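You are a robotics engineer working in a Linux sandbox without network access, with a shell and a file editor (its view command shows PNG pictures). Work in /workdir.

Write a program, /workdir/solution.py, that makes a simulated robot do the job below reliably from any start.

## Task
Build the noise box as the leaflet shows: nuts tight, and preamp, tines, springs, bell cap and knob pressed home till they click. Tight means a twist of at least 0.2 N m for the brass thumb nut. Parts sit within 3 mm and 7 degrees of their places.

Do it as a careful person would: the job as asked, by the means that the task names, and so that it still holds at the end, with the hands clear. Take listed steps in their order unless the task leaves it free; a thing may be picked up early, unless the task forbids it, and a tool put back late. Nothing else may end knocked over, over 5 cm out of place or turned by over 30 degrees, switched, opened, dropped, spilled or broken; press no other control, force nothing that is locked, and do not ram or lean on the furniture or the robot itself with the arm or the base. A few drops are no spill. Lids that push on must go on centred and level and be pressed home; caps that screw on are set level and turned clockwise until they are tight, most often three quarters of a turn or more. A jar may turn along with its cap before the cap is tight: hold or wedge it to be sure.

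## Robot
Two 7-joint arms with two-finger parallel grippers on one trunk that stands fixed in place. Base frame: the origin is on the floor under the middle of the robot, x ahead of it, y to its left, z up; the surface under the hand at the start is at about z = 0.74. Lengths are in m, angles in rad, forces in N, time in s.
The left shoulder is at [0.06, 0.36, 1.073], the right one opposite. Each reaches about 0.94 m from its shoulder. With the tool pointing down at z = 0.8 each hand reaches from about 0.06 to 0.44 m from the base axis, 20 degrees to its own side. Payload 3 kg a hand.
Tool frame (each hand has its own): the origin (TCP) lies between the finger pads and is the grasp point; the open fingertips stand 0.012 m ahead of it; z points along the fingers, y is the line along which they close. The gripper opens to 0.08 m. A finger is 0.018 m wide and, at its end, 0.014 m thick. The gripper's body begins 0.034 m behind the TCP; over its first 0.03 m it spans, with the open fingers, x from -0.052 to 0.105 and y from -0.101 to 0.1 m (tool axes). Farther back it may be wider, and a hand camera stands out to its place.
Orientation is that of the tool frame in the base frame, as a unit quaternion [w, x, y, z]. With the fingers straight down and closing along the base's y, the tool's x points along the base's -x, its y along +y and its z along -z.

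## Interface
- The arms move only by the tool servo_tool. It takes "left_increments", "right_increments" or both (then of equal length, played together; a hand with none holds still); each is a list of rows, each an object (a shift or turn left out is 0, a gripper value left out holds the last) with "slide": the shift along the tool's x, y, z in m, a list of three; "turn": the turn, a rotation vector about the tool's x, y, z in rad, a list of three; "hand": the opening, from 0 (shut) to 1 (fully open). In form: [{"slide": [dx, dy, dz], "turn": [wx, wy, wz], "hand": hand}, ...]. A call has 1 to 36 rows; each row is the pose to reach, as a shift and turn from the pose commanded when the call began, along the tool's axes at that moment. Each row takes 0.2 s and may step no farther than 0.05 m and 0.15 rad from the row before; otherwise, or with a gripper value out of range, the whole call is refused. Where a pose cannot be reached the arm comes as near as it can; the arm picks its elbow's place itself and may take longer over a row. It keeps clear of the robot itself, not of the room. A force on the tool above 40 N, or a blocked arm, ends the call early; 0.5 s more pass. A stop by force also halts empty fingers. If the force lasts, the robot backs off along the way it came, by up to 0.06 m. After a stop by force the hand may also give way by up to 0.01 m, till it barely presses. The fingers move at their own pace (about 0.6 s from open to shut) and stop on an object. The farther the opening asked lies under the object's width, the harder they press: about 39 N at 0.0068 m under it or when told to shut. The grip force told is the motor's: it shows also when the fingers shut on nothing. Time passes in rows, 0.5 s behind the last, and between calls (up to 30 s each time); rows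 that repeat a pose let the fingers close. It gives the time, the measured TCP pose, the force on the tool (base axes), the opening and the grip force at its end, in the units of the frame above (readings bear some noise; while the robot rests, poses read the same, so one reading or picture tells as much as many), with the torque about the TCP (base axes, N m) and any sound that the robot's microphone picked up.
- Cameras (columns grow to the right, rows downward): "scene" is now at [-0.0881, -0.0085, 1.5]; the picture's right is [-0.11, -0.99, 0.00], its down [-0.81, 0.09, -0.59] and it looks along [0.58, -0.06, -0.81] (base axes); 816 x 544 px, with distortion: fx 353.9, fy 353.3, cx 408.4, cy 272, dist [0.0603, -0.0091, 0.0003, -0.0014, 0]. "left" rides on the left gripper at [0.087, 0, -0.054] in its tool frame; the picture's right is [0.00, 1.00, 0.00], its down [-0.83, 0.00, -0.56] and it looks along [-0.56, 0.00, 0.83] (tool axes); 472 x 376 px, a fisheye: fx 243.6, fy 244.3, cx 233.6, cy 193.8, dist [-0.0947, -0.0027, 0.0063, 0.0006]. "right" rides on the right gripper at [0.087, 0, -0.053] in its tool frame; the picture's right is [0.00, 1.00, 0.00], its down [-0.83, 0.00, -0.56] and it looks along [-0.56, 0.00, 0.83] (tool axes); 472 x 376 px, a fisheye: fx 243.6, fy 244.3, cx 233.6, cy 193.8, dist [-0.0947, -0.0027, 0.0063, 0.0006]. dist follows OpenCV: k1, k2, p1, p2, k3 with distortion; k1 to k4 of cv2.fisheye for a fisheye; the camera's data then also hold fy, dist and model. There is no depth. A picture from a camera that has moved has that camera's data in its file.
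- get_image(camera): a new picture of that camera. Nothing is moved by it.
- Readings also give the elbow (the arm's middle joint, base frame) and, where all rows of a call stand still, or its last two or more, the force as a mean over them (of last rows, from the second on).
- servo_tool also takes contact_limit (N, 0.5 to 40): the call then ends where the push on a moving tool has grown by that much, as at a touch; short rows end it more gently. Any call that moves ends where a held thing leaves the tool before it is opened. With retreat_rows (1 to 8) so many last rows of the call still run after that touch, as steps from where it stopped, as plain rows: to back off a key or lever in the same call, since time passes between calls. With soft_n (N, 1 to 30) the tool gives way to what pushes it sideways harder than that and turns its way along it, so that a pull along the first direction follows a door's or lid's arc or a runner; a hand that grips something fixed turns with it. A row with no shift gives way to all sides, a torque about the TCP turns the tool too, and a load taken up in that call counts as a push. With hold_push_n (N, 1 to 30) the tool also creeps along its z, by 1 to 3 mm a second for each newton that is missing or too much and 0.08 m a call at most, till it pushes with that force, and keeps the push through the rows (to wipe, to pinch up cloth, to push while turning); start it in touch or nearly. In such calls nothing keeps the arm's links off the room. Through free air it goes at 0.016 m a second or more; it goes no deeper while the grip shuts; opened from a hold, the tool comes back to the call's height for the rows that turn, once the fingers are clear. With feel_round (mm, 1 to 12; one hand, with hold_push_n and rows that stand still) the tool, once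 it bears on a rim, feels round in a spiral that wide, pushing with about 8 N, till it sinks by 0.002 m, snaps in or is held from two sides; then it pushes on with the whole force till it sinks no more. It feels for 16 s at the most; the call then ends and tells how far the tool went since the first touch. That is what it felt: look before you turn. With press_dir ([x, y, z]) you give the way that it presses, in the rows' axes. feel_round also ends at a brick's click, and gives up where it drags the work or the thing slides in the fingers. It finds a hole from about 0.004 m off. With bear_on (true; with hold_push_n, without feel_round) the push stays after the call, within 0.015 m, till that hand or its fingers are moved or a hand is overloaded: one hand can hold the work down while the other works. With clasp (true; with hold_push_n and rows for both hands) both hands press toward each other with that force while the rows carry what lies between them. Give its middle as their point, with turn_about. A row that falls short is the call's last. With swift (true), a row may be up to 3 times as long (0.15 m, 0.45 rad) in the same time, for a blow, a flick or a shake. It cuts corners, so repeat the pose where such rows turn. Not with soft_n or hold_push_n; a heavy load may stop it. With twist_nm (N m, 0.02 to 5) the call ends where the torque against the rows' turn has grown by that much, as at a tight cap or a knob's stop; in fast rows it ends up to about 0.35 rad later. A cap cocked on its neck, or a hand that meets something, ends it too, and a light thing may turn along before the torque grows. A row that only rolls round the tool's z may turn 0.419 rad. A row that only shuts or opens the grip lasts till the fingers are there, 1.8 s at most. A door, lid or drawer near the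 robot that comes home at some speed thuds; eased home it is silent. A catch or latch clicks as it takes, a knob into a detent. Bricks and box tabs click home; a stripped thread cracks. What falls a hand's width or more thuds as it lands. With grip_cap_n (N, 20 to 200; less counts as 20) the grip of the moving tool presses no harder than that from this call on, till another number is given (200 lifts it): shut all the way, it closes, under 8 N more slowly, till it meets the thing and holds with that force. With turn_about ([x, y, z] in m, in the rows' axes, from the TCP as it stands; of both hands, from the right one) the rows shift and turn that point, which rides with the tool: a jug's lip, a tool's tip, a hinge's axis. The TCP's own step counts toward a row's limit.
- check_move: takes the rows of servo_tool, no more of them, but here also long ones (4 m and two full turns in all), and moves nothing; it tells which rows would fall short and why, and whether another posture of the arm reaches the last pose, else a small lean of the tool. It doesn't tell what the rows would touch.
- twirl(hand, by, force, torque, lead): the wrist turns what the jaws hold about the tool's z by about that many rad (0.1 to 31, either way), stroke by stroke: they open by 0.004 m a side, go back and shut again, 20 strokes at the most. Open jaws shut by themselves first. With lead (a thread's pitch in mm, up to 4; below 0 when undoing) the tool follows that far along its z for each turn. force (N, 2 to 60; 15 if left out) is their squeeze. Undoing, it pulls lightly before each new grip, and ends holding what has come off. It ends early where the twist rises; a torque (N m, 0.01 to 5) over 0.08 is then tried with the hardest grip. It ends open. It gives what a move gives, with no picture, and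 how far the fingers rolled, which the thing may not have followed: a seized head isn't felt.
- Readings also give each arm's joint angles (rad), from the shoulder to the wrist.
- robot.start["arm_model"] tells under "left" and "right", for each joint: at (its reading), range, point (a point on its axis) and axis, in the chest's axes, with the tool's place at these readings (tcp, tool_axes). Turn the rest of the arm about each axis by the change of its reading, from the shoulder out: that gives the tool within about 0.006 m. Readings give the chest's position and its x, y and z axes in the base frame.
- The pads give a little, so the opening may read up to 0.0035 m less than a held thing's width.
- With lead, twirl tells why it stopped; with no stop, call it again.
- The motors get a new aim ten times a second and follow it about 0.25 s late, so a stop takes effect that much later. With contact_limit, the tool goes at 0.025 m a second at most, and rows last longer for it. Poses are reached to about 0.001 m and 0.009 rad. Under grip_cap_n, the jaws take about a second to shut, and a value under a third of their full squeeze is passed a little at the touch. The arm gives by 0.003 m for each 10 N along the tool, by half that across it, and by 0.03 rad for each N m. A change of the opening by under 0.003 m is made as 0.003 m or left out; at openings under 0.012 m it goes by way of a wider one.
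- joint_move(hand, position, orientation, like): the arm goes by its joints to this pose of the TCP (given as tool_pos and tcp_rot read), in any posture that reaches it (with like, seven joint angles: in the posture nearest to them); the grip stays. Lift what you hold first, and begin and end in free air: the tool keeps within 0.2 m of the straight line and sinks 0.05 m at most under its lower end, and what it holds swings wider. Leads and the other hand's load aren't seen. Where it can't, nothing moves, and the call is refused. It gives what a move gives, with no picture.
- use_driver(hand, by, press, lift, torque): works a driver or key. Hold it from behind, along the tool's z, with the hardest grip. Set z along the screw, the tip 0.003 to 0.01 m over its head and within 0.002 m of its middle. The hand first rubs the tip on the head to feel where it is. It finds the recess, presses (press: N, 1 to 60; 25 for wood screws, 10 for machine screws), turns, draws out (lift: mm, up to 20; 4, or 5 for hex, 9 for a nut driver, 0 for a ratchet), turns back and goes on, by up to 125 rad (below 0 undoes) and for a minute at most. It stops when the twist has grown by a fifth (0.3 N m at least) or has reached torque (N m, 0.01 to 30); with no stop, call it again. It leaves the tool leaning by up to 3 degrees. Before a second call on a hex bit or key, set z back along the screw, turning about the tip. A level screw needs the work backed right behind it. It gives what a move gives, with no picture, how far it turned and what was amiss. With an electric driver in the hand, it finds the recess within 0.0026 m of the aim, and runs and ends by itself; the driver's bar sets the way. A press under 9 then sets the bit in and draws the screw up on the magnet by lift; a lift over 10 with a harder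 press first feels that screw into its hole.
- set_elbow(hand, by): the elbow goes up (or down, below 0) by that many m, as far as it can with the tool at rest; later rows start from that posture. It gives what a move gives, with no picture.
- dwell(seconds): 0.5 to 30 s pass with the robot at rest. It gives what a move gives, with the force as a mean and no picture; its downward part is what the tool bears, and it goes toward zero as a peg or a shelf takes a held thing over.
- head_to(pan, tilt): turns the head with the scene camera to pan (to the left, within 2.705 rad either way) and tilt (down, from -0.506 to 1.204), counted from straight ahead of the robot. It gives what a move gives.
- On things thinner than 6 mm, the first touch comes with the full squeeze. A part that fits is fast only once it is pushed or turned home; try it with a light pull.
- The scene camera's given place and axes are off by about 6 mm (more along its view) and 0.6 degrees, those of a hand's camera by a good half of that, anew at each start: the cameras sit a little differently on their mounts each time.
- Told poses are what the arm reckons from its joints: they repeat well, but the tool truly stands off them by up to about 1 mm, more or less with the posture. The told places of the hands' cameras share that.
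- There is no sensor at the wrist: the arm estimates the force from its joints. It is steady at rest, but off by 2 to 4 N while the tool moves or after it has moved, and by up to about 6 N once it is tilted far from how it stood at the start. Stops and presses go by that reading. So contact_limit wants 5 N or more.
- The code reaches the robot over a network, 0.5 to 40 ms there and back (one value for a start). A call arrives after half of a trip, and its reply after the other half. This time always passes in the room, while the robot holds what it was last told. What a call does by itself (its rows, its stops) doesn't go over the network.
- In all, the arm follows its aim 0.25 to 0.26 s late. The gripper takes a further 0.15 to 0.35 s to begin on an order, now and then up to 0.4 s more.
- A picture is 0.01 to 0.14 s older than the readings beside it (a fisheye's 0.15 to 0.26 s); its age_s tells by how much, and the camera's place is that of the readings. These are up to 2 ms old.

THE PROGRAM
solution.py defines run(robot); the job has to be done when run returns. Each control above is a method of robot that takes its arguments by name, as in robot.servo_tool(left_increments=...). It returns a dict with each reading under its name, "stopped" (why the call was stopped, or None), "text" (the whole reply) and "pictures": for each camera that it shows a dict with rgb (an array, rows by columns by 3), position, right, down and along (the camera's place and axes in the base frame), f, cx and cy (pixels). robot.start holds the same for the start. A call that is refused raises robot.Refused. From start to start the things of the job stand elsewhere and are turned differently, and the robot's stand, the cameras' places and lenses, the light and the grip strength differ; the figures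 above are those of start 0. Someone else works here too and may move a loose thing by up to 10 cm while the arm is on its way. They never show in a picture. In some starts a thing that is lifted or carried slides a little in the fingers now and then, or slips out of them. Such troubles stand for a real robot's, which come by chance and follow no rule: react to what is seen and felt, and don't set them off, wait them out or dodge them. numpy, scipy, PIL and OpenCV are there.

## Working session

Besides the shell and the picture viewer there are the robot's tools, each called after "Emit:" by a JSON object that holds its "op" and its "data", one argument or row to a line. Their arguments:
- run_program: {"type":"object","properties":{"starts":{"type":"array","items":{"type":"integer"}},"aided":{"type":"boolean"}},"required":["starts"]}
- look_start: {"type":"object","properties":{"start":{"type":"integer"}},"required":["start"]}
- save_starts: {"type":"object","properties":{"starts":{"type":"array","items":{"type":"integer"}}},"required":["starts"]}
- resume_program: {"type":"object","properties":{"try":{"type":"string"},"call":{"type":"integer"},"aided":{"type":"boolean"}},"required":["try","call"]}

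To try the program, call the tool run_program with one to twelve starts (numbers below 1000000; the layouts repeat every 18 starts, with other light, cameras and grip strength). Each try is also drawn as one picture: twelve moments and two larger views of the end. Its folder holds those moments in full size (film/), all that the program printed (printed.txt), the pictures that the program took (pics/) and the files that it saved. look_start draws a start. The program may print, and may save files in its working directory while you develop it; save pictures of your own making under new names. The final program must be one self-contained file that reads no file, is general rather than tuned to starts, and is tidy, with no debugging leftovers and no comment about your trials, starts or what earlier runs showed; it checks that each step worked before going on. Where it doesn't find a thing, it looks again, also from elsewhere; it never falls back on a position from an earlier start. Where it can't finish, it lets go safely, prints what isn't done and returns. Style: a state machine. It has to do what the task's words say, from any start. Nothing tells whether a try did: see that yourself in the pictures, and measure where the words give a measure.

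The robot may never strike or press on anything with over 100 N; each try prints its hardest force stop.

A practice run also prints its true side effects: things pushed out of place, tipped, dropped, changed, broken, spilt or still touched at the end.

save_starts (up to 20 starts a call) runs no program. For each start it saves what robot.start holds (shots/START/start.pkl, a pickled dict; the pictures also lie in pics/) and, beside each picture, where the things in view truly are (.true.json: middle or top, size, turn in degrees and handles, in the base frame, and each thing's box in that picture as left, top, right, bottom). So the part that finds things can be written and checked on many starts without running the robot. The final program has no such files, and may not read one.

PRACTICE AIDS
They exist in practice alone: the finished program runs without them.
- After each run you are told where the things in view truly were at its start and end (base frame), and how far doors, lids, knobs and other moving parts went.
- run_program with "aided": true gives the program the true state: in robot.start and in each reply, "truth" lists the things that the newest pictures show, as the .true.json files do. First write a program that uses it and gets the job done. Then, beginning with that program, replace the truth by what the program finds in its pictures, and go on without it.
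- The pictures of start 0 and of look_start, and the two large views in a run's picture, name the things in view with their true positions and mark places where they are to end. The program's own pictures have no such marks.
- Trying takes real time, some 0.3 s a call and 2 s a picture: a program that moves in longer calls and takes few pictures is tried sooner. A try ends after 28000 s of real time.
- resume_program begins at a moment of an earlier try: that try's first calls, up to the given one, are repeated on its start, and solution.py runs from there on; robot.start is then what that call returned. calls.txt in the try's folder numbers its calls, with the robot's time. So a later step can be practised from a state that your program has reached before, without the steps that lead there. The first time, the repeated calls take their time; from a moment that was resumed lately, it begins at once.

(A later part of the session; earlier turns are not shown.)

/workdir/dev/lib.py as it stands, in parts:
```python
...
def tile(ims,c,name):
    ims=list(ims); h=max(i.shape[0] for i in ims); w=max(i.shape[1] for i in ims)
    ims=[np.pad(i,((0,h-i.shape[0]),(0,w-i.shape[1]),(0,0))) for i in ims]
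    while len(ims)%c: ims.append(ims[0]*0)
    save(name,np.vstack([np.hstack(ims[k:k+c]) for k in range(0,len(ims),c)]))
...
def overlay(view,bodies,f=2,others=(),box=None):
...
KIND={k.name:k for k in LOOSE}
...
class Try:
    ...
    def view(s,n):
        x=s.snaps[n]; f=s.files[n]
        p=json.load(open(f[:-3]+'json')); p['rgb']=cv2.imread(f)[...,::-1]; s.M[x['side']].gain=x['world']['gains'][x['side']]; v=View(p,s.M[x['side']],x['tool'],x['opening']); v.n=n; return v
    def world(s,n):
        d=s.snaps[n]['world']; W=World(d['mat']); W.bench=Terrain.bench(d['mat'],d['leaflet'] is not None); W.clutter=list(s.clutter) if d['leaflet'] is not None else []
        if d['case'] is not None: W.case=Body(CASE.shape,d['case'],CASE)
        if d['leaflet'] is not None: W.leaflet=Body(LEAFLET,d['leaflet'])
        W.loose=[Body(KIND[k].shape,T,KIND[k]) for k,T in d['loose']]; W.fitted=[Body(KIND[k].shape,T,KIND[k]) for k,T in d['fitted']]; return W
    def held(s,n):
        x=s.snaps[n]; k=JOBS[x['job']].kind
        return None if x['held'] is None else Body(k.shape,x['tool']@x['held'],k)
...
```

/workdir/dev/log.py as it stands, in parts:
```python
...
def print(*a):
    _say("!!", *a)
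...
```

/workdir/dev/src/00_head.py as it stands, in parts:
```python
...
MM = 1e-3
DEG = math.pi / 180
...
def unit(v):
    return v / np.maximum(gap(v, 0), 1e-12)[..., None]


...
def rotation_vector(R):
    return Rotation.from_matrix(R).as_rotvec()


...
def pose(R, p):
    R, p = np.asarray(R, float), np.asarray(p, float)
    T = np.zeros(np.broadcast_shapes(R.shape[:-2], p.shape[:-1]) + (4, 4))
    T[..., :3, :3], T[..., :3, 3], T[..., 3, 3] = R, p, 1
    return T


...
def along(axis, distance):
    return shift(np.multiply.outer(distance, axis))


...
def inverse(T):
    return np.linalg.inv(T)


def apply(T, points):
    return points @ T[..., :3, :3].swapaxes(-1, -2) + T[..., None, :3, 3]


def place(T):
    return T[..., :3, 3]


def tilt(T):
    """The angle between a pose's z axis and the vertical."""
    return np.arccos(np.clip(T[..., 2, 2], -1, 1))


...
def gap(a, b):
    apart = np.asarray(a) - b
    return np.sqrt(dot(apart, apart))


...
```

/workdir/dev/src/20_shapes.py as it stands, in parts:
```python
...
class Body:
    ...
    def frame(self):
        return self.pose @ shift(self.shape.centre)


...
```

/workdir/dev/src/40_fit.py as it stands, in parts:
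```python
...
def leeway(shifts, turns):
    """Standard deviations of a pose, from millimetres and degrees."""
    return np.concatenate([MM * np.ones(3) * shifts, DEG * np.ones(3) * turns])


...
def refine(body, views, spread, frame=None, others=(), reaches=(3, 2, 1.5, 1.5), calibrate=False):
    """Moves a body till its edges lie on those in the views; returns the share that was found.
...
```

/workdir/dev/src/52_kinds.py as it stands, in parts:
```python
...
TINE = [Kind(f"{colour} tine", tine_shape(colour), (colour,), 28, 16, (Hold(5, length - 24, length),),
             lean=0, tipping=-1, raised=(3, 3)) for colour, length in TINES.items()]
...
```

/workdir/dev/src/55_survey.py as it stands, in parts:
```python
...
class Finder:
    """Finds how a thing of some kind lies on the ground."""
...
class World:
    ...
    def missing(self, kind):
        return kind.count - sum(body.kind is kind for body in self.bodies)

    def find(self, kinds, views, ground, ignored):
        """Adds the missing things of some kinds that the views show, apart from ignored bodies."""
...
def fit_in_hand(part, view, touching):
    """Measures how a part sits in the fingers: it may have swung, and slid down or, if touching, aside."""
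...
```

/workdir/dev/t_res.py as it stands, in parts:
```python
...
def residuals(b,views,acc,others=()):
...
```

```bash
cd /workdir/runs; for s in 199 200 203 207 211 212; do echo "--- $s"; grep -v "twist_nm.*out of reach" 016_start$s/log.txt | awk '/== 4 /{exit} 1' | grep "!!\|missing\|calib\|grasp\|lower\|press" | cut -c1-150; done; echo; awk '/== 4 /{p=1} p' 016_start203/log.txt | head -24 | cut -c1-170; awk '/== 8 /{p=1} p' 016_start203/log.txt | grep -v track | head -70 | cut -c1-150
```

```text
--- 199
  32     40     calib 0.78 (630.6,-189.6,748.9) (1.2,4.0,2.1,-0.1,0.3,0.0) 6
  73     93     calib 0.77 (630.2,-189.3,749.0) (-2.2,1.1,-6.7,0.2,-0.1,-0.1) 8
  73     93     missing ['spring']
  80    134     grasp right c1.8 w26 lean 0/0 at(0,0,21) 
  97    163     lower (np.float64(0.011249224249425201),)  left 0.4 off(0.7,0.2) 
 109    178     grasp left c0.7 w44 lean 0/0 at(0,-0,21) 
 125    202     lower (np.float64(0.010869766017080448),)  left 1.0 off(-0.2,0.2) 
 127    205     press (22,)  left -0.1 off(-0.3,-0.0) CLICK
 136    218     grasp right c0.3 w36 lean 0/0 at(-0,0,21) 
 152    237     lower (np.float64(0.011193970879413092),)  left -0.3 off(-0.4,0.2) 
 163    250     grasp left c0.4 w18 lean 10/10 at(0,10,16) 
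 183    279     lower (np.float64(0.02840022448637491),)  left 1.1 off(0.2,-0.3) 
--- 200
  39     44     calib 0.76 (579.3,-90.0,748.9) (1.4,-0.8,-6.0,0.2,0.1,-0.2) 7
  81     96     calib 0.80 (579.5,-89.7,749.1) (-1.6,-0.9,2.4,-0.0,0.1,-0.0) 8
  81     96     missing []
  88    136     grasp left c1.1 w49 lean 0/0 at(0,0,21) 
 104    162     lower (np.float64(0.010545461152169918),)  left 0.8 off(0.3,0.5) 
 116    177     grasp right c0.8 w30 lean 0/0 at(0,0,21) 
 132    202     lower (np.float64(0.011478296218743852),)  left 1.1 off(0.3,-0.1) 
 134    204     press (22,)  left -0.1 off(0.5,0.0) CLICK
 144    218     grasp left c0.3 w36 lean 0/0 at(0,0,21) 
 160    238     lower (np.float64(0.01070868811520442),)  left 0.2 off(0.5,-0.8) 
 170    251     grasp left c0.9 w18 lean 10/10 at(0,10,16) 
 190    287     lower (np.float64(0.02718981125518449),)  left 1.6 off(0.5,0.2) 
 192    289     press (14,)  left 1.4 off(0.7,-0.0) 
--- 203
  43     50     calib 0.79 (479.9,-90.3,749.0) (-3.2,1.0,-6.2,0.3,-0.1,-0.1) 8
  79     95     calib 0.79 (479.6,-89.6,749.0) (2.1,2.6,-2.5,-0.3,0.0,-0.1) 7
  79     95     missing ['spring']
  85    132     grasp right c1.0 w49 lean 0/0 at(0,0,21) 
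 101    158     lower (np.float64(0.010946588893612882),)  left 0.3 off(0.6,-1.1) 
 112    171     grasp right c1.2 w30 lean 19/0 at(0,0,21) 
 131    200     lower (np.float64(0.011383113856149759),)  left 2.9 off(0.0,0.7) 
 133    203     press (22,)  left -0.9 off(-0.5,0.3) CLICK
 142    214     grasp right c0.4 w36 lean 0/0 at(-0,0,21) 
 157    234     lower (np.float64(0.010355273135968842),)  left 0.4 off(-0.4,0.4) 
 168    248     grasp left c0.5 w18 lean 7/0 at(-0,10,16) 
 188    281     lower (np.float64(0.02740402888203963),)  left 1.3 off(0.2,-0.0) 
--- 207
  39     43     calib 0.77 (631.1,-91.1,748.9) (4.7,1.9,-3.4,0.2,0.1,-0.2) 7
  81     96     calib 0.77 (630.2,-90.2,748.9) (-3.5,0.3,-4.6,0.1,0.0,-0.0) 8
  81     96     missing ['spring']
  88    136     grasp left c2.2 w49 lean 0/0 at(0,0,21) 
  96    153 !! battery, pick: stopped in row 3 (left hand): the held thing left the tool; the commanded pose is now the measured one
  96    153 !! battery, recover: it slipped out of the fingers
 110    173     grasp right c1.6 w49 lean 0/0 at(0,-4,21) 
 126    198     lower (np.float64(0.011143859427231614),)  left 0.4 off(-0.0,1.0) 
 137    212     grasp right c0.9 w44 lean 14/0 at(-0,0,21) 
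 152    239     lower (np.float64(0.01162069709320301),)  left 1.7 off(0.1,0.2) 
 154    242     press (22,)  left 0.4 off(0.3,-0.1) CLICK
 163    257     grasp left c0.4 w36 lean 0/0 at(-0,0,21) 
 182    280     lower (np.float64(0.010952752482592195),)  left -0.4 off(0.3,-0.8) 
 192    293     grasp left c0.7 w18 lean 9/10 at(0,10,16) 
 211    327     lower (np.float64(0.02835855791734287),)  left 1.2 off(0.2,-0.5) 
--- 211
  31     34     calib 0.78 (630.6,-139.6,749.0) (-3.0,0.4,3.0,0.0,0.0,-0.2) 6
  72     84     calib 0.79 (630.4,-139.3,749.1) (2.1,0.6,7.7,0.3,0.5,0.1) 8
  72     84     missing []
  79    124     grasp right c1.7 w26 lean 0/0 at(0,-0,21) 
  89    145 !! battery, carry: stopped in row 2 (right hand): the held thing left the tool; the commanded pose is now the measured one
  89    145 !! battery, recover: it slipped out of the fingers
 105    173     grasp right c1.5 w26 lean 0/0 at(0,0,21) 
 124    197     lower (np.float64(0.011342935357618763),)  left 3.5 off(0.6,0.2) 
 130    203     lower (np.float64(0.011557031862917452),)  left 1.1 off(0.1,0.5) 
 142    218     grasp left c1.0 w30 lean 0/0 at(0,-0,21) 
 158    244     lower (np.float64(0.011510804076937161),)  left 1.0 off(-0.3,0.0) 
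 160    246     press (22,)  left -0.3 off(-0.4,0.2) CLICK
 169    259     grasp left c0.4 w36 lean 0/0 at(0,0,21) 
 185    280     lower (np.float64(0.011168846378987626),)  left 0.1 off(-0.4,-0.5) 
 196    296     grasp right c0.3 w18 lean 0/0 at(-0,10,16) 
 216    327     lower (np.float64(0.02788590211116315),)  left 1.6 off(0.0,-0.2) 
 218    329     press (14,)  left 1.4 off(-0.1,0.1) 
--- 212
  43     48     calib 0.66 (530.2,-89.9,749.0) (-1.6,3.0,-2.3,-0.0,-0.2,0.0) 8
  84     98     calib 0.75 (530.1,-90.3,749.0) (-1.3,-2.5,-8.8,0.0,-0.2,-0.1) 8
  84     98     missing ['spring']
  91    137     grasp left c1.3 w49 lean 0/0 at(0,0,21) 
 107    162     lower (np.float64(0.010814375454166077),)  left 0.6 off(-0.2,0.1) 
 119    177     grasp right c0.8 w30 lean 0/0 at(0,0,21) 
 135    202     lower (np.float64(0.010503457114168998),)  left 1.9 off(0.9,0.6) 
 137    205     press (22,)  left 0.4 off(0.4,0.5) CLICK
 145    216     grasp right c0.3 w36 lean 0/0 at(-0,0,21) 
 161    236     lower (np.float64(0.011528871934866954),)  left 1.0 off(-0.1,0.3) 
 172    250     grasp left c0.8 w18 lean 7/10 at(0,10,16) 
 184    272 !! soundboard, pick: stopped in row 3 (left hand): the held thing left the tool; the commanded pose is now the measured one
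 184    272 !! soundboard, recover: it slipped out of the fingers
 199    293     grasp right c0.9 w18 lean 3/0 at(0,10,16) 
 221    328     lower (np.float64(0.02841137096653756),)  left 1.2 off(0.1,0.5) 

 192    285 == 4 thumb nut
 192    285   LOCATE
 198    293     locate thumb nut(236,-185,-2)t0 m2.10 err(0.0,-0.2,-0.1) t0/0 v [195, 198]
 198    293   PICK
 198    293     grasp left c0.4 w25 lean 0/0 at(0,0,16) 
 199    293 !! thumb nut, pick: it found no way there; nothing moved
 199    293   RECOVER
 201    297 == 4 thumb nut
 201    297   LOCATE
 202    297 !! thumb nut, locate: it found no way there; nothing moved
 202    297   RECOVER
 203    299 == 4 thumb nut
 203    299   LOCATE
 204    299 !! thumb nut, locate: it found no way there; nothing moved
 204    299   RECOVER
 205    301 == 4 thumb nut
 205    301   LOCATE
 206    301 !! thumb nut, locate: it found no way there; nothing moved
 206    301   RECOVER
 206    301 == 4 thumb nut
 206    301   LOCATE
 207    301 !! SKIP thumb nut it found no way there; nothing moved
 207    301 !! thumb nut, locate: it found no way there; nothing moved
 207    301   RECOVER
 222    301 == 8 spring
 222    301   LOCATE
 229    318     locate spring(301,30,29)t0 m1.77 err(-0.1,0.6,0.2) t0/0 v [226, 229]
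 229    318   PICK
 229    318     grasp right c0.3 w17 lean 0/0 at(-0,-0,47) 
 233    327     refine (0.48) d(0.4,-0.1,0.0) r(-0.0,0.0,-0.0) 
 237    332   CARRY
 240    336   ALIGN
 242    337     in hand (0.75,0.47) d(-0.5,0.2,1.3) r(0.1,-0.0,-0.0) err(-0.1,0.2,0.2) t0/0
 242    337   INSERT
 245    341      . servo_tool right {'contact_limit': 7} z0.8452 F(-0,0,3) o16.5 stopped in row 7 (right hand): the force on the tool changed by as mu
 245    341     lower (np.float64(0.014993201407289655),)  left 2.6 off(-0.2,0.6) 
 246    343      . servo_tool right {'hold_push_n': 22} z0.8436 F(-4,-3,23) o16.2  snap 
 247    344     press (22,)  left 1.0 off(0.4,1.5) CLICK
 249    347   VERIFY
 249    347 == 9 spring
 249    347   LOCATE
 256    358     locate spring(105,-141,8)t93 m1.66 err(-0.3,-0.7,-0.6) t93/92 v [253, 256]
 256    358   PICK
 256    358     grasp left c5.5 w17 lean 3/90 at(1,-9,38) RELAY
 260    363     refine (0.60) d(0.3,-0.2,-0.0) r(0.1,0.4,-0.1) 
 264    369   SET_DOWN
 269    380   LOCATE
 275    387     locate spring(164,-112,9)t92 m1.70 err(0.6,-0.7,-0.3) t92/92 v [272, 275]
 275    387   PICK
 275    387     grasp left c5.5 w17 lean 2/90 at(9,-2,38) RELAY
 279    394     refine (0.56) d(-0.2,-0.1,-0.0) r(0.0,0.0,-0.5) 
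 283    399   SET_DOWN
 287    407   LOCATE
 293    414     locate spring(135,-111,9)t93 m1.69 err(0.6,-0.9,-0.5) t93/92 v [290, 293]
 293    414   PICK
 293    414     grasp left c5.5 w17 lean 3/90 at(9,-0,38) RELAY
 297    421     refine (0.66) d(-0.4,-0.2,-0.0) r(0.6,-0.3,-0.4) 
 301    426   SET_DOWN
 305    435   LOCATE
 311    442     locate spring(135,-111,8)t93 m1.63 err(0.4,-0.5,-0.6) t93/92 v [308, 311]
 311    442   PICK
 311    442     grasp left c5.5 w17 lean 3/90 at(-9,-2,38) RELAY
 315    449     refine (0.60) d(-0.2,-0.3,-0.0) r(0.6,-0.3,-0.0) 
 319    454   SET_DOWN
 323    462   LOCATE
 329    469     locate spring(165,-110,9)t92 m1.73 err(0.6,0.2,-0.2) t92/92 v [326, 329]
 329    469   PICK
 329    469     grasp left c5.5 w17 lean 2/90 at(2,-9,38) RELAY
 333    476     refine (0.62) d(-0.4,-0.3,-0.0) r(0.5,0.0,-0.9) 
 337    481   SET_DOWN
 341    488   LOCATE
 347    496     locate spring(164,-111,9)t91 m1.80 err(-0.1,0.1,-0.2) t91/92 v [344, 347]
 347    496   PICK
 347    496     grasp left c5.5 w17 lean 1/90 at(2,-9,38) RELAY
 351    503     refine (0.59) d(-0.0,-0.4,-0.1) r(1.2,0.0,-0.4) 
 355    508   SET_DOWN
 357    514      . servo_tool left {'contact_limit': 7} z0.7677 F(0,0,1) o15.5 stopped in row 14 (left hand): the force on the tool changed by as muc 
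 359    517   LOCATE
 365    524     locate spring(164,-111,9)t92 m1.71 err(0.6,-1.3,-0.5) t92/92 v [362, 365]
 365    524   PICK
 365    524     grasp left c5.5 w17 lean 2/90 at(2,-9,38) RELAY
 369    531     refine (0.60) d(-0.7,0.1,-0.0) r(0.1,-0.0,-1.2) 
 373    536   SET_DOWN
 377    544   LOCATE
 383    551     locate spring(165,-111,9)t92 m1.62 err(0.6,-0.8,0.1) t92/92 v [380, 383]
 383    551   PICK
 383    551     grasp left c5.5 w17 lean 2/90 at(2,-9,38) RELAY
 387    558     refine (0.56) d(-0.6,0.4,-0.1) r(0.4,-0.2,-1.3) 
 391    563   SET_DOWN
 395    572   LOCATE
 401    578     locate spring(164,-114,9)t92 m1.65 err(0.0,-0.2,-0.0) t92/92 v [398, 401]
 401    578   PICK
 401    578     grasp left c5.5 w17 lean 2/90 at(-0,9,51) RELAY
 405    587     refine (0.51) d(0.2,-0.2,-0.1) r(0.2,-0.0,0.6) 
```

```bash
cd /workdir; cat dev/show.py; python dev/show.py 3 3 016_start199:1500,1509,1514,1634,1643,1656
```

```text
# show.py cols zoom run:n,n,n ...   (zoom z>2: crop round the held/current part)
from lib import *
ims=[]; c,f=int(sys.argv[1]),float(sys.argv[2])
for a in sys.argv[3:]:
    r,ns=a.split(':'); t=Try(r)
    for n in map(int,ns.split(',')):
        n=min(t.snaps,key=lambda k:abs(k-n)); x=t.snaps[n]; h=t.held(n)
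        ims.append(t.draw(n,f,None if f<=2 else ((h or Body(JOBS[x['job']].kind.shape,x['part'])).centre,220)))
tile(ims,c,'a.png')
```

View /workdir/tmp/a.png

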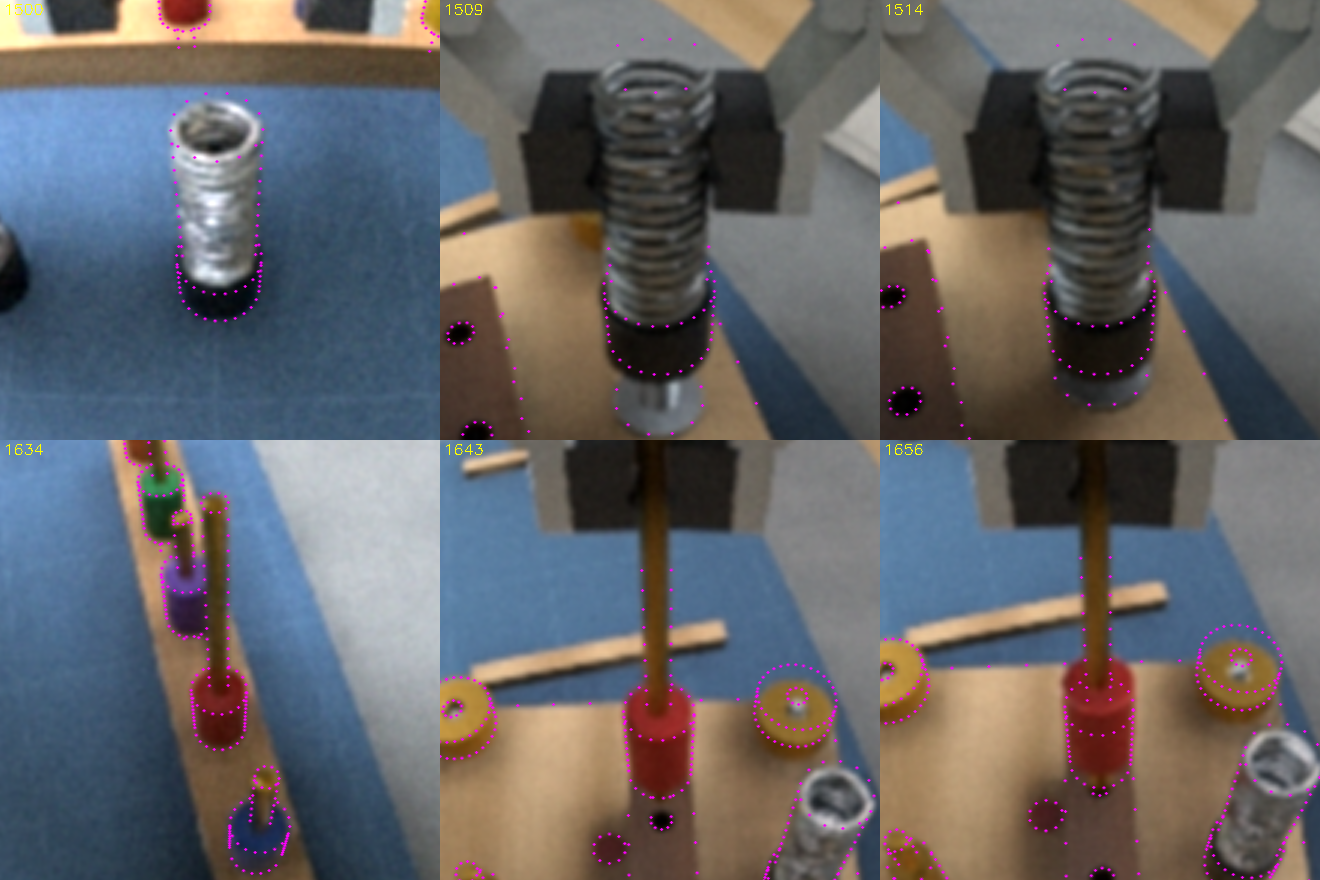

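```bash
cd /workdir; export OMP_NUM_THREADS=1 OPENBLAS_NUM_THREADS=1; cat > dev/t_hand.py <<'E'
from lib import *
ims=[]
for r,ns in (('016_start199',(1509,1567,1611,1643)),('016_start203',(242,))):
  t=Try(r)
  for n in ns:
    x=t.snaps[n]; h=t.held(n); v=t.view(n); key=h.kind.name if h.kind in TINE else 'spring'
    T=min((q for q in x['truth'] if key in q['name']),key=lambda q:gap(q['centre'],h.centre))
    print(n,key,T['centre'],T['tilt'],T.get('size'),'prior err',(h.centre-T['centre'])*1e3,'tool x',x['tool'][:3,0].round(2))
    ims.append(overlay(v,[h],6,[h],(apply(h.pose,np.array([[0,0,0.025]]))[0],170)))
    closing = unit(v.tool[:3, 1] * [1, 1, 0]); frame = pose(np.stack([np.cross(closing, Z), closing, Z], 1), place(v.tool @ along(Z, 5 * MM)))
    for name,sp in (('firm',leeway([.2,1,2],[.3,.3,.5])),('tilt',leeway([.2,1,2],[1.5,.3,.5])),('free',leeway([2,2,3],[2,2,.5]))):
        b=Body(h.shape,h.pose.copy(),h.kind); s=refine(b,[v],sp,frame,reaches=(4,3,2,1.5,1.5))
        d=inverse(frame)@b.pose@inverse(h.pose)@frame
        print('   ',name,'%.2f'%s,'err',((b.centre-T['centre'])*1e3).round(1),'foot moved',(frame[:3,:3].T@(place(b.pose)-place(h.pose))*1e3).round(1),'rot',(rotation_vector(d[:3,:3])/DEG).round(1))
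        if name!='firm': ims.append(overlay(v,[b],6,[b],(apply(h.pose,np.array([[0,0,0.025]]))[0],170)))
tile(ims[:3]+ims[6:12],3,'a.png')
E
cd dev; python t_hand.py
```

```text
1509 spring [0.686, -0.139, 0.848] 1 [0.02, 0.02, 0.059] prior err [ 1.65   3.013 -0.185] tool x [-0.48 -0.88  0.  ]
    firm 0.59 err [1.2 3.2 0.5] foot moved [-0.2  0.5  0.7] rot [0.1 0.1 0. ]
    tilt 0.58 err [1.2 3.2 0.4] foot moved [-0.1  0.6  0.6] rot [0.3 0.1 0. ]
    free 0.74 err [ 0.4  2.1 -0.3] foot moved [-2.1  0.5 -0.1] rot [-0.3  1.4  0. ]
1567 spring [0.678, -0.184, 0.848] 0 [0.02, 0.02, 0.059] prior err [-0.266  0.971 -0.185] tool x [-0.68 -0.73  0.  ]
    firm 0.69 err [-0.2  1.1  0.9] foot moved [0.2 0.  1. ] rot [ 0.1 -0.2 -0. ]
    tilt 0.68 err [-0.1  1.   0.9] foot moved [0.2 0.1 1.1] rot [ 0.5 -0.2 -0. ]
    free 0.77 err [ 0.4  1.4 -0.5] foot moved [ 1.6  0.2 -0.3] rot [ 0.9 -1.5 -0. ]
1611 spring [0.67, -0.231, 0.849] 1 [0.02, 0.02, 0.059] prior err [-0.119  0.398 -1.185] tool x [-0.63 -0.78 -0.  ]
    firm 0.51 err [ 0.   0.3 -2.1] foot moved [ 0.  -0.2 -0.9] rot [-0.  0.  0.]
    tilt 0.42 err [-0.2  0.6 -1.7] foot moved [ 0.1 -0.3 -0.5] rot [-0.9 -0.1  0. ]
    free 0.66 err [ 0.3  1.1 -1.1] foot moved [ 1.8 -0.2  0.1] rot [-0.7 -2.  -0. ]
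1643 red tine [0.653, -0.112, 0.883] 0 [0.015, 0.015, 0.115] prior err [-0.1 -0.1 -0.1] tool x [-0.23 -0.97 -0.  ]
    firm 0.68 err [-0.3  0.  -0. ] foot moved [0.1 0.3 0.1] rot [ 0. -0. -0.]
    tilt 0.65 err [-0.3  0.  -0. ] foot moved [0.1 0.3 0.1] rot [ 0.1 -0.   0. ]
    free 0.75 err [-0.1  1.  -1.1] foot moved [ 0.2  0.1 -1. ] rot [-0.2  0.9 -0. ]
242 spring [0.527, -0.042, 0.848] 0 [0.02, 0.02, 0.059] prior err [ 0.396  0.049 -1.085] tool x [-0.17 -0.98  0.  ]
    firm 0.75 err [-0.1  0.2  0.2] foot moved [0.1 0.5 1.3] rot [-0.  -0.1 -0. ]
    tilt 0.74 err [-0.2  0.2  0.2] foot moved [0.1 0.5 1.3] rot [-0.3 -0.1 -0. ]
    free 0.73 err [-0.2  0.5 -0. ] foot moved [0.3 0.5 1.1] rot [-0.5  0.2 -0. ]
```

View /workdir/tmp/a.png

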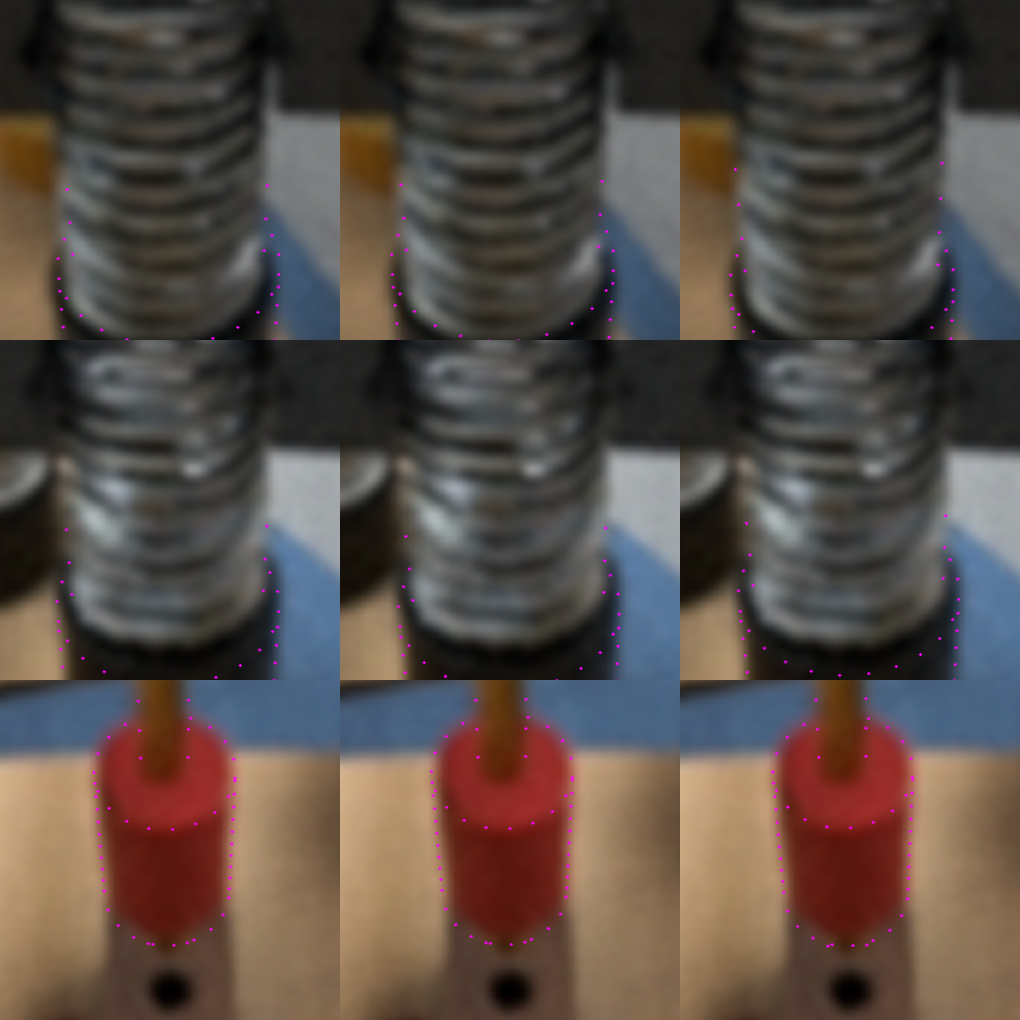

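```bash
cd /workdir; export OMP_NUM_THREADS=1 OPENBLAS_NUM_THREADS=1; sed -n 190,232p runs/016_start203/calls.txt | tr '\n' ';'; cat dev/t_res.py; cd dev; python - <<'E'
from lib import *
t=Try('016_start203')
for n,x in t.snaps.items():
    if 185<n<232: print(n,x['side'],x['state'],x['q'],place(x['tool']),x['tool'][:3,2].round(2),x['tool'][:3,0].round(2))
E
```

```text
190 283.8 s servo_tool;191 284.8 s dwell;192 284.9 s get_image;193 286.9 s joint_move;194 287.9 s dwell;195 288.0 s get_image;196 292.0 s joint_move;197 293.0 s dwell;198 293.1 s get_image;199 295.6 s servo_tool;200 297.3 s servo_tool;201 299.4 s servo_tool;202 301.4 s servo_tool;203 310.1 s joint_move;204 312.0 s joint_move;205 313.1 s dwell;206 313.1 s get_image;207 316.8 s joint_move;208 317.9 s dwell;209 317.9 s get_image;210 324.7 s joint_move;211 325.9 s servo_tool;212 326.9 s dwell;213 326.9 s get_image;214 327.7 s servo_tool;215 329.6 s servo_tool;216 330.8 s servo_tool;217 331.9 s servo_tool;218 333.2 s servo_tool;219 335.1 s joint_move;220 336.1 s servo_tool;221 337.1 s dwell;222 337.1 s get_image;223 338.6 s servo_tool;224 339.3 s servo_tool;225 341.2 s servo_tool;226 342.9 s servo_tool;227 343.9 s servo_tool;228 345.2 s servo_tool;229 346.7 s servo_tool;230 349.6 s joint_move;231 352.3 s joint_move;232 353.3 s dwell;from lib import *
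from collections import defaultdict
def residuals(b,views,acc,others=()):
    for v in views:
        p,a,s=edge_samples(b,v,others)
        if not len(p): continue
        px=v.project(apply(b.pose,p)); d=v.project(apply(b.pose,p+1e-4*a))-px; n=unit(d); miss,w=find_edges(v,px,n,s,3); mm=miss/gap(d,0)*0.1
        for pi,ai,m,wi in zip(p,a,mm,w):
            if wi>.5:
                z=round(pi[2]*1e3,1); levels=sorted({round(x,1) for so in b.shape.solids for x in (so.low,so.high)}|set(getattr(b.shape,'lv',[])))
                r=round(np.hypot(*pi[:2])*1e3) if b.kind.round else '%s%.0f'%(('x',abs(pi[0])*1e3) if abs(ai[0])>abs(ai[1]) else ('y',abs(pi[1])*1e3)) if 0 else ('x' if abs(ai[0])>abs(ai[1]) else 'y')
                onrim=np.isclose(b.shape.sharp[:,2],pi[2]).sum()>8
                acc[b.kind.name][(('z%g'%z+('n' if (place(v.pose)-b.centre)[:2]@(b.pose[:3,:3]@pi)[:2]>0 else 'f')) if onrim else 'side',r)].append(m)
def report(acc):
    for k,d in acc.items(): print(k,' '.join('%s/%s:%+.2f(%d)'%(*g,np.median(m),len(m)) for g,m in sorted(d.items(),key=str) if len(m)>25))
if __name__=='__main__':
    acc=defaultdict(lambda:defaultdict(list))
    for s in RUNS:
        L=logs(RUNS[s]); M,C=mounts_of(s)
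        for t,V in closeups(L,M):
            k=[k for k in LOOSE if (k.name.split()[-1] if k not in TINE else k.name) in t['name'] and k is not CAP][0]
            if t['tilt']>1 or k is BOARD: continue
            T=shift([*t['centre'][:2],t['foot_top_z'][0]])@turn(Z,t['yaw']*DEG); b=Body(k.shape,T,k)
            if refine(b,V,leeway([2,2,.3],[.05,.05,1]))>.3: residuals(b,V,acc)
    report(acc)
192 left VERIFY [ 0.768  0.504  0.04   1.941 -0.026  0.698 -0.733] [ 0.49  -0.089  0.861] [-0. -0. -1.] [-0.02  1.   -0.  ]
195 left LOCATE [ 1.068  0.681  0.199  1.812  0.323  0.456 -1.161] [ 0.264 -0.301  0.835] [-0.17 -0.3  -0.94] [ 0.47  0.81 -0.34]
198 left LOCATE [1.162 0.897 0.044 1.309 0.298 1.075 1.031] [ 0.281 -0.325  0.834] [-0.31  0.   -0.95] [-0.95  0.    0.31]
226 right LOCATE [-0.106 -0.04   0.026  2.716  0.012  0.466 -0.613] [ 0.463 -0.393  0.879] [ 0.  0. -1.] [-0.87 -0.5  -0.  ]
229 right LOCATE [-0.04  -0.03  -0.04   2.7    0.     0.473 -2.697] [ 0.467 -0.392  0.879] [-0.  0. -1.] [ 0.86 -0.5  -0.  ]
```

```bash
cd /workdir; export OMP_NUM_THREADS=1 OPENBLAS_NUM_THREADS=1; cd dev; cat > t_hand2.py <<'E'
# first in-hand picture of every carry: prior error against the truth, and the fits
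from lib import *
from collections import defaultdict
import t_res
acc=defaultdict(lambda:defaultdict(list))
for d in sorted(glob.glob('/workdir/runs/'+sys.argv[1]+'*')):
  t=Try(os.path.basename(d)); prev=None
  for n,x in t.snaps.items():
    first=x['state']=='ALIGN' and prev=='PICK'; prev=x['state']
    if not first or n not in t.files: continue
    h=t.held(n); v=t.view(n); key=h.kind.name if h.kind in TINE else h.kind.name.split()[-1]
    T=[q for q in x['truth'] if key in q['name']]
    if not T: continue
    T=min(T,key=lambda q:gap(q['centre'],h.centre)); F=pose(np.stack([np.cross(unit(v.tool[:3,1]*[1,1,0]),Z),unit(v.tool[:3,1]*[1,1,0]),Z],1),[0,0,0])[:3,:3]
    e0=(h.centre-T['centre'])@F*1e3; r=fit_in_hand(h,v,False); e1=(h.centre-T['centre'])@F*1e3
    print(d[-3:],n,key[:7].ljust(7),'prior',e0.round(1),'fit',e1.round(1),'t%.0f/%d'%(tilt(h.pose)/DEG,T['tilt']),np.round(r,2))
    t_res.residuals(h,[v],acc)
for k,d in acc.items(): print(k,' '.join('%s/%s:%+.2f(%d)'%(*g,np.median(m),len(m)) for g,m in sorted(d.items(),key=str) if len(m)>5))
E
python t_hand2.py 016
```

```text
199 94 battery prior [ 1.  -0.1 -0.5] fit [1.2 0.1 1. ] t0/0 [0.71 0.73]
199 122 preamp  prior [-0.4  0.4  0. ] fit [-0.2  0.9  0.7] t0/0 [0.6  0.62]
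199 149 puck    prior [ 1.1  0.7 -0.4] fit [ 1.1  0.9 -0.3] t0/0 [0.5  0.26]
199 180 soundbo prior [-0.4  0.7  0. ] fit [-0.3  1.4  0.7] t0/0 [0.58 0.59]
199 208 nut     prior [ 1.1  0.2 -0.3] fit [ 1.1  0.4 -0.2] t0/0 [0.82 0.84]
199 261 nut     prior [ 0.5  0.4 -0.3] fit [0.5 0.7 0.4] t0/0 [0.76 0.78]
199 291 nut     prior [ 0.4 -0.5 -0.7] fit [ 0.4 -0.2  0.5] t0/1 [0.88 0.88]
199 1298 nut     prior [0.6 0.5 0.1] fit [0.7 0.3 0.4] t0/1 [0.52 0.29]
199 1509 spring  prior [ 3.4 -0.  -0.2] fit [3.3 0.5 0.5] t0/1 [0.59 0.68]
199 1567 spring  prior [ 0.5  0.9 -0.2] fit [0.7 0.8 0.9] t0/0 [0.69 0.76]
199 1611 spring  prior [ 0.2  0.3 -1.2] fit [ 0.3  0.2 -2.1] t0/1 [0.51 0.57]
199 1643 red tin prior [-0.1  0.1 -0.1] fit [ 1.7  0.3 -3.8] t2/0 [0.68 0.83]
200 101 battery prior [ 0.1  0.6 -0.1] fit [ 0.2 -0.1  0.9] t0/0 [0.74 0.76]
200 129 preamp  prior [ 0.1  0.5 -0.1] fit [ 0.1  0.7 -0. ] t0/0 [0.93 0.93]
200 157 puck    prior [ 0.5 -0.2 -0.3] fit [ 0.4 -0.   0.3] t0/0 [0.59 0.36]
200 187 soundbo prior [ 0.2 -0.1  1.5] fit [0.2 0.  0.8] t0/0 [0.68 0.68]
200 216 nut     prior [ 0.3  0.1 -1. ] fit [0.3 0.6 0.4] t0/1 [0.83 0.84]
203 98 battery prior [ 0.2  0.1 -0.3] fit [0.1 1.6 0.1] t0/0 [0.87 0.8 ]
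203 125 preamp  prior [1.1 0.2 0.4] fit [1.4 0.6 0.4] t2/1 [0.73 0.86]
203 154 puck    prior [0.7 0.4 0.1] fit [0.6 0.9 0.6] t1/0 [0.69 0.72]
203 185 soundbo prior [0.3 0.2 1.4] fit [ 0.4 -0.2  1.4] t0/0 [0.68 0.68]
203 242 spring  prior [ 0.1 -0.4 -1.1] fit [0.2 0.2 0.2] t0/0 [0.75 0.47]
207 123 battery prior [ 0.1  0.  -0.1] fit [0.2 1.  0.9] t0/0 [0.92 0.95]
207 149 preamp  prior [-0.3  0.1 -0.6] fit [-0.3  0.2  0.3] t0/0 [0.67 0.67]
207 176 puck    prior [ 2.2  0.4 -0.8] fit [ 2.2  0.8 -0.6] t0/0 [0.55 0.43]
207 208 soundbo prior [ 0.2 -0.3  0.9] fit [ 1.  -0.1  0.8] t0/0 [0.67 0.67]
207 236 nut     prior [-0.  -0.1 -0.2] fit [-0.   0.1  0.2] t0/0 [0.85 0.9 ]
211 118 battery prior [ 2.4 -0.6 -0.6] fit [ 2.6 -0.3 -0.1] t0/0 [0.84 0.84]
211 155 preamp  prior [-0.4 -0.1 -0.2] fit [-0.5  0.1 -0.3] t0/0 [0.76 0.76]
211 182 puck    prior [ 0.9  0.7 -0.7] fit [ 0.8  1.5 -0.1] t0/0 [0.54 0.58]
211 213 soundbo prior [ 0.6 -0.3  1.9] fit [ 0.7 -0.4  1.4] t0/0 [0.71 0.69]
212 104 battery prior [-0.   0.3 -1.5] fit [0.  1.4 0.3] t0/0 [0.77 0.81]
212 132 preamp  prior [ 0.   0.7 -0.1] fit [0.  0.5 0.9] t0/0 [0.61 0.58]
212 158 puck    prior [ 0.1 -0.3 -0.7] fit [ 0.1 -0.3  1.1] t0/0 [0.49 0.26]
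212 218 soundbo prior [-0.1 -0.2  3.2] fit [ 0.1 -0.3  0.6] t0/0 [0.66 0.66]
212 249 nut     prior [ 0.  -0.4 -0.3] fit [ 0.  -0.   0.3] t0/0 [0.9  0.87]
battery side/x:-0.05(21) side/y:-0.16(16) z0.9n/x:-0.44(10) z0.9n/y:-0.16(48) z17f/x:-0.02(36) z17f/y:-0.06(114) z17n/x:+0.01(28) z17n/y:-0.18(104)
preamp side/x:+0.03(39) side/y:-0.23(12) z1.1n/x:-0.21(15) z1.1n/y:+0.01(26) z19f/x:-0.00(23) z19f/y:+0.05(32) z19n/x:-0.03(16) z19n/y:+0.01(25)
microphone puck side/18:+0.50(10) z1n/18:+0.37(70) z24f/15:-0.08(53) z24f/18:-0.38(60) z24f/9:+0.18(49) z24n/15:-0.01(43) z24n/18:+0.14(39) z24n/9:-0.35(53)
soundboard side/x:-0.10(56) side/y:-0.07(37) z0f/x:-0.12(7) z0f/y:-0.12(64) z0n/x:+0.09(106) z0n/y:-0.03(152) z1.5f/x:+0.58(8) z1.5n/x:+0.08(49) z1.5n/y:+0.14(64) z18f/x:+0.05(75) z18f/y:+0.04(88) z18n/x:+0.15(123) z18n/y:+0.14(134) z24n/x:-0.21(25) z24n/y:-0.20(18) z37n/x:-0.21(28) z37n/y:-0.31(19)
thumb nut z0n/8:-0.17(26) z14f/12:+0.03(67) z14f/3:-0.21(34) z14n/12:+0.16(36) z14n/3:-0.03(34) z4.6n/12:+0.07(66)
spring side/10:-0.05(40) side/8:-0.07(24) z0n/10:-0.06(42) z13.5f/10:+0.04(16) z13.5n/10:-0.05(40) z58.7f/8:-0.33(9) z58.7n/8:+0.04(13)
red tine side/2:-0.23(22) side/7:-0.19(20) z15n/8:+0.06(6) z40f/8:-0.04(6) z40n/8:-0.09(8)
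```

```bash
cd /workdir/runs; awk '$1>=163 && $1<=184' 016_start207/log.txt | cut -c1-130; awk '$1>=100 && $1<=131' 016_start211/log.txt | cut -c1-130; echo; grep -h -A4 "locate.*m[12]" 016_*/log.txt | grep "locate.*v\|refine" | awk '{ if ($3=="locate") {l=$4" "$5" "$6" "$7} else print l, $4,$5}' | sed 's/([-0-9]*,[-0-9]*,[-0-9]*)//' | sort | cut -c1-90 | column -c 200
```

```text
 163    257     locate microphone puck(-376,-83,12)t0 m2.01 err(1.7,-0.2,-0.4) t0/0 v [160, 163]
 163    257   PICK
 163    257     grasp left c0.4 w36 lean 0/0 at(-0,0,21) 
 167    264     refine (0.47) d(0.4,-0.7,-0.0) r(0.0,0.0,-0.0) 
 171    269   CARRY
 174    274   ALIGN
 176    275     track (0.62) d(1.0,-1.0,-0.0) r(-0.0,-0.0,-0.3) 
 176    275     in hand (0.55,0.43) d(0.4,-0.1,0.3) r(0.3,-0.2,-0.0) err(-0.0,-2.4,-0.6) t0/0
 179    277     track (0.60) d(-0.0,0.3,-0.1) r(-0.0,-0.0,-0.1) 
 179    277     in hand (0.57,0.42) d(-0.1,0.1,-0.4) r(0.3,-0.1,-0.0) err(0.5,-2.0,-0.6) t0/0
 179    277   INSERT
 182    280     lower (np.float64(0.010952752482592195),)  left -0.4 off(0.3,-0.8) 
 184    284   VERIFY
 105    173     locate battery(-342,-47,9)t0 m2.11 err(-0.8,1.7,0.5) t0/0 v [101, 105]
 105    173   PICK
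 105    173     grasp right c1.5 w26 lean 0/0 at(0,0,21) 
 109    180     refine (0.80) d(-0.0,0.2,-0.0) r(0.0,0.0,0.1) 
 113    185   CARRY
 116    191   ALIGN
 118    192     track (0.63) d(-0.5,2.0,0.0) r(-0.0,0.0,0.3) 
 118    192     in hand (0.84,0.84) d(-0.3,0.2,0.5) r(-0.0,0.0,-0.1) err(0.3,2.6,-0.1) t0/0
 121    194     track (0.66) d(0.3,-0.2,0.0) r(-0.0,0.0,-0.0) 
 121    194     in hand (0.79,0.79) d(0.3,0.1,-0.3) r(0.1,-0.0,0.0) err(-0.1,2.7,-0.5) t0/0
 121    194   INSERT
 124    197      . servo_tool right {'contact_limit': 7} z0.7836 F(0,-1,0) o25.0 stopped in row 5 (right hand): the force on the t
 124    197     lower (np.float64(0.011342935357618763),)  left 3.5 off(0.6,0.2) 
 126    198     track (0.63) d(0.0,0.3,0.0) r(0.0,0.0,-0.1) 
 126    198     in hand (0.53,0.58) d(-0.5,-1.4,-0.1) r(-0.2,-0.0,-0.1) err(0.4,1.1,1.6) t0/0
 127    200   INSERT
 130    203      . servo_tool right {'contact_limit': 7} z0.7798 F(-0,1,1) o25.0 stopped in row 6 (right hand): the force on the t
 130    203     lower (np.float64(0.011557031862917452),)  left 1.1 off(0.1,0.5) 
bash: column: command not found
```

```bash
cd /workdir; export OMP_NUM_THREADS=1 OPENBLAS_NUM_THREADS=1; cd dev; cat > t_surv2.py <<'E'
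# repeats the survey's search for some kinds on a try's pictures
from lib import *
import time
S=sys.modules['sol']
for r in sys.argv[2:]:
    t=Try(r); ns=[n for n,x in t.snaps.items() if x['state']=='SURVEY' and n in t.files]; first=min(n for n,x in t.snaps.items() if x['state']!='SURVEY')
    V=[t.view(n) for n in ns]; V=[v for v in V if place(v.pose)[2]>0.749+0.265]; W=t.world(first); kinds=[KIND[k] for k in sys.argv[1].split(',')]
    truth={(q['name'],tuple(np.round(q['centre'],2))):q for n in ns for q in t.snaps[n]['truth']}.values()
    W.loose=[b for b in W.loose if b.kind not in kinds]; old=Finder.locate
    def loc(F,seed,hints=()):
        b,m=old(F,seed,hints); near=[q for q in truth if gap(q['centre'][:2],seed[:2])<.04]
        print('    seed',(apply(inverse(W.mat),seed[None])[0]*1e3).round(),'m%.2f t%.0f'%(m,tilt(b.pose)/DEG),[v.n for v in F.views],[(q['name'][-6:],q['tilt'],round(1e3*gap(q['centre'],b.centre))) for q in near]); return b,m
    Finder.locate=loc; t0=time.time(); print(r,len(V),[((apply(inverse(W.mat),np.array([q['centre']]))[0]*1e3).round(),q['tilt']) for q in truth if kinds[0].name.split()[-1] in q['name']])
    W.find(kinds,V,W.bench,[W.case]); Finder.locate=old; print('  missing',[W.missing(k) for k in kinds],'%.0fs'%(time.time()-t0))
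E
python t_surv2.py spring 016_start199 016_start203 016_start207 016_start212
```

```text
016_start199 10 [(array([444., 134.,   0.]), 92), (array([243.,  29.,  29.]), 0), (array([301.,  29.,  29.]), 0)]
    seed [435. 157.   1.] m1.60 t91 [42, 45] [('spring', 92, 1)]
    seed [308.  32.  10.] m1.75 t0 [42, 45, 39] [('spring', 0, 1)]
    seed [363. 134.  10.] m0.73 t77 [42, 45] [('w tine', 0, 42)]
    seed [343. 134.  10.] m0.74 t0 [42, 45, 16] [('w tine', 0, 39)]
    seed [323. 132.  10.] m0.82 t91 [42, 45, 36] [('d tine', 0, 54)]
    seed [-75. -41.  10.] m0.47 t92 [16, 13, 48] []
    seed [-55. -38.  10.] m0.54 t0 [16, 13, 36] []
    seed [-95. -38.  10.] m0.69 t0 [16, 13, 36] []
  missing [1] 3s
016_start203 10 [(array([ 107., -141.,   10.]), 92), (array([243.,  30.,  29.]), 0), (array([301.,  30.,  29.]), 0)]
    seed [ 105. -166.    1.] m1.61 t96 [16, 47, 13] [('spring', 92, 2)]
    seed [528. 242.   1.] m0.79 t91 [53, 56] []
    seed [293.  29.  10.] m1.72 t0 [56, 47, 53] [('spring', 0, 1)]
    seed [248.  19.  10.] m1.66 t0 [56, 47, 53] [('spring', 0, 1)]
  missing [0] 1s
016_start207 10 [(array([411., 193.,   1.]), 92), (array([243.,  30.,  29.]), 0), (array([301.,  30.,  29.]), 0)]
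    seed [435. 182.   1.] m1.31 t90 [49, 52] [('spring', 92, 4)]
    seed [255. 242.   1.] m0.75 t87 [52, 49, 55] []
    seed [395. 184.   1.] m0.72 t0 [49, 52] [('spring', 92, 22)]
    seed [-415.   -6.    1.] m0.82 t94 [4, 7, 13] []
    seed [308.  27.  10.] m1.68 t0 [52, 49, 43] [('spring', 0, 1)]
    seed [245.  22.  10.] m1.71 t0 [52, 43, 49] [('spring', 0, 1)]
    seed [508. 242.   1.] m0.67 t92 [49, 52] []
    seed [415. 177.   1.] m0.83 t91 [49, 52] [('spring', 92, 17)]
  missing [0] 2s
016_start212 10 [(array([391., 192.,  -0.]), 92), (array([243.,  30.,  29.]), 0), (array([301.,  30.,  29.]), 0)]
    seed [385. 217.   1.] m1.60 t92 [53, 56, 59] [('spring', 92, 1)]
    seed [558. 202.   1.] m0.43 t89 [53, 56] []
    seed [285. 217.   1.] m0.53 t0 [56, 59] [('mb nut', 0, 31)]
    seed [248.  22.  10.] m1.67 t0 [56, 47, 53] [('spring', 0, 1)]
    seed [-407.  -38.    1.] m0.86 t95 [4, 13, 10] []
    seed [518. 242.   1.] m0.73 t91 [53, 56] []
    seed [-515.  247.    1.] m0.63 t89 [7, 10] []
    seed [523. 222.   1.] m0.34 t93 [53, 56] []
  missing [1] 2s
```

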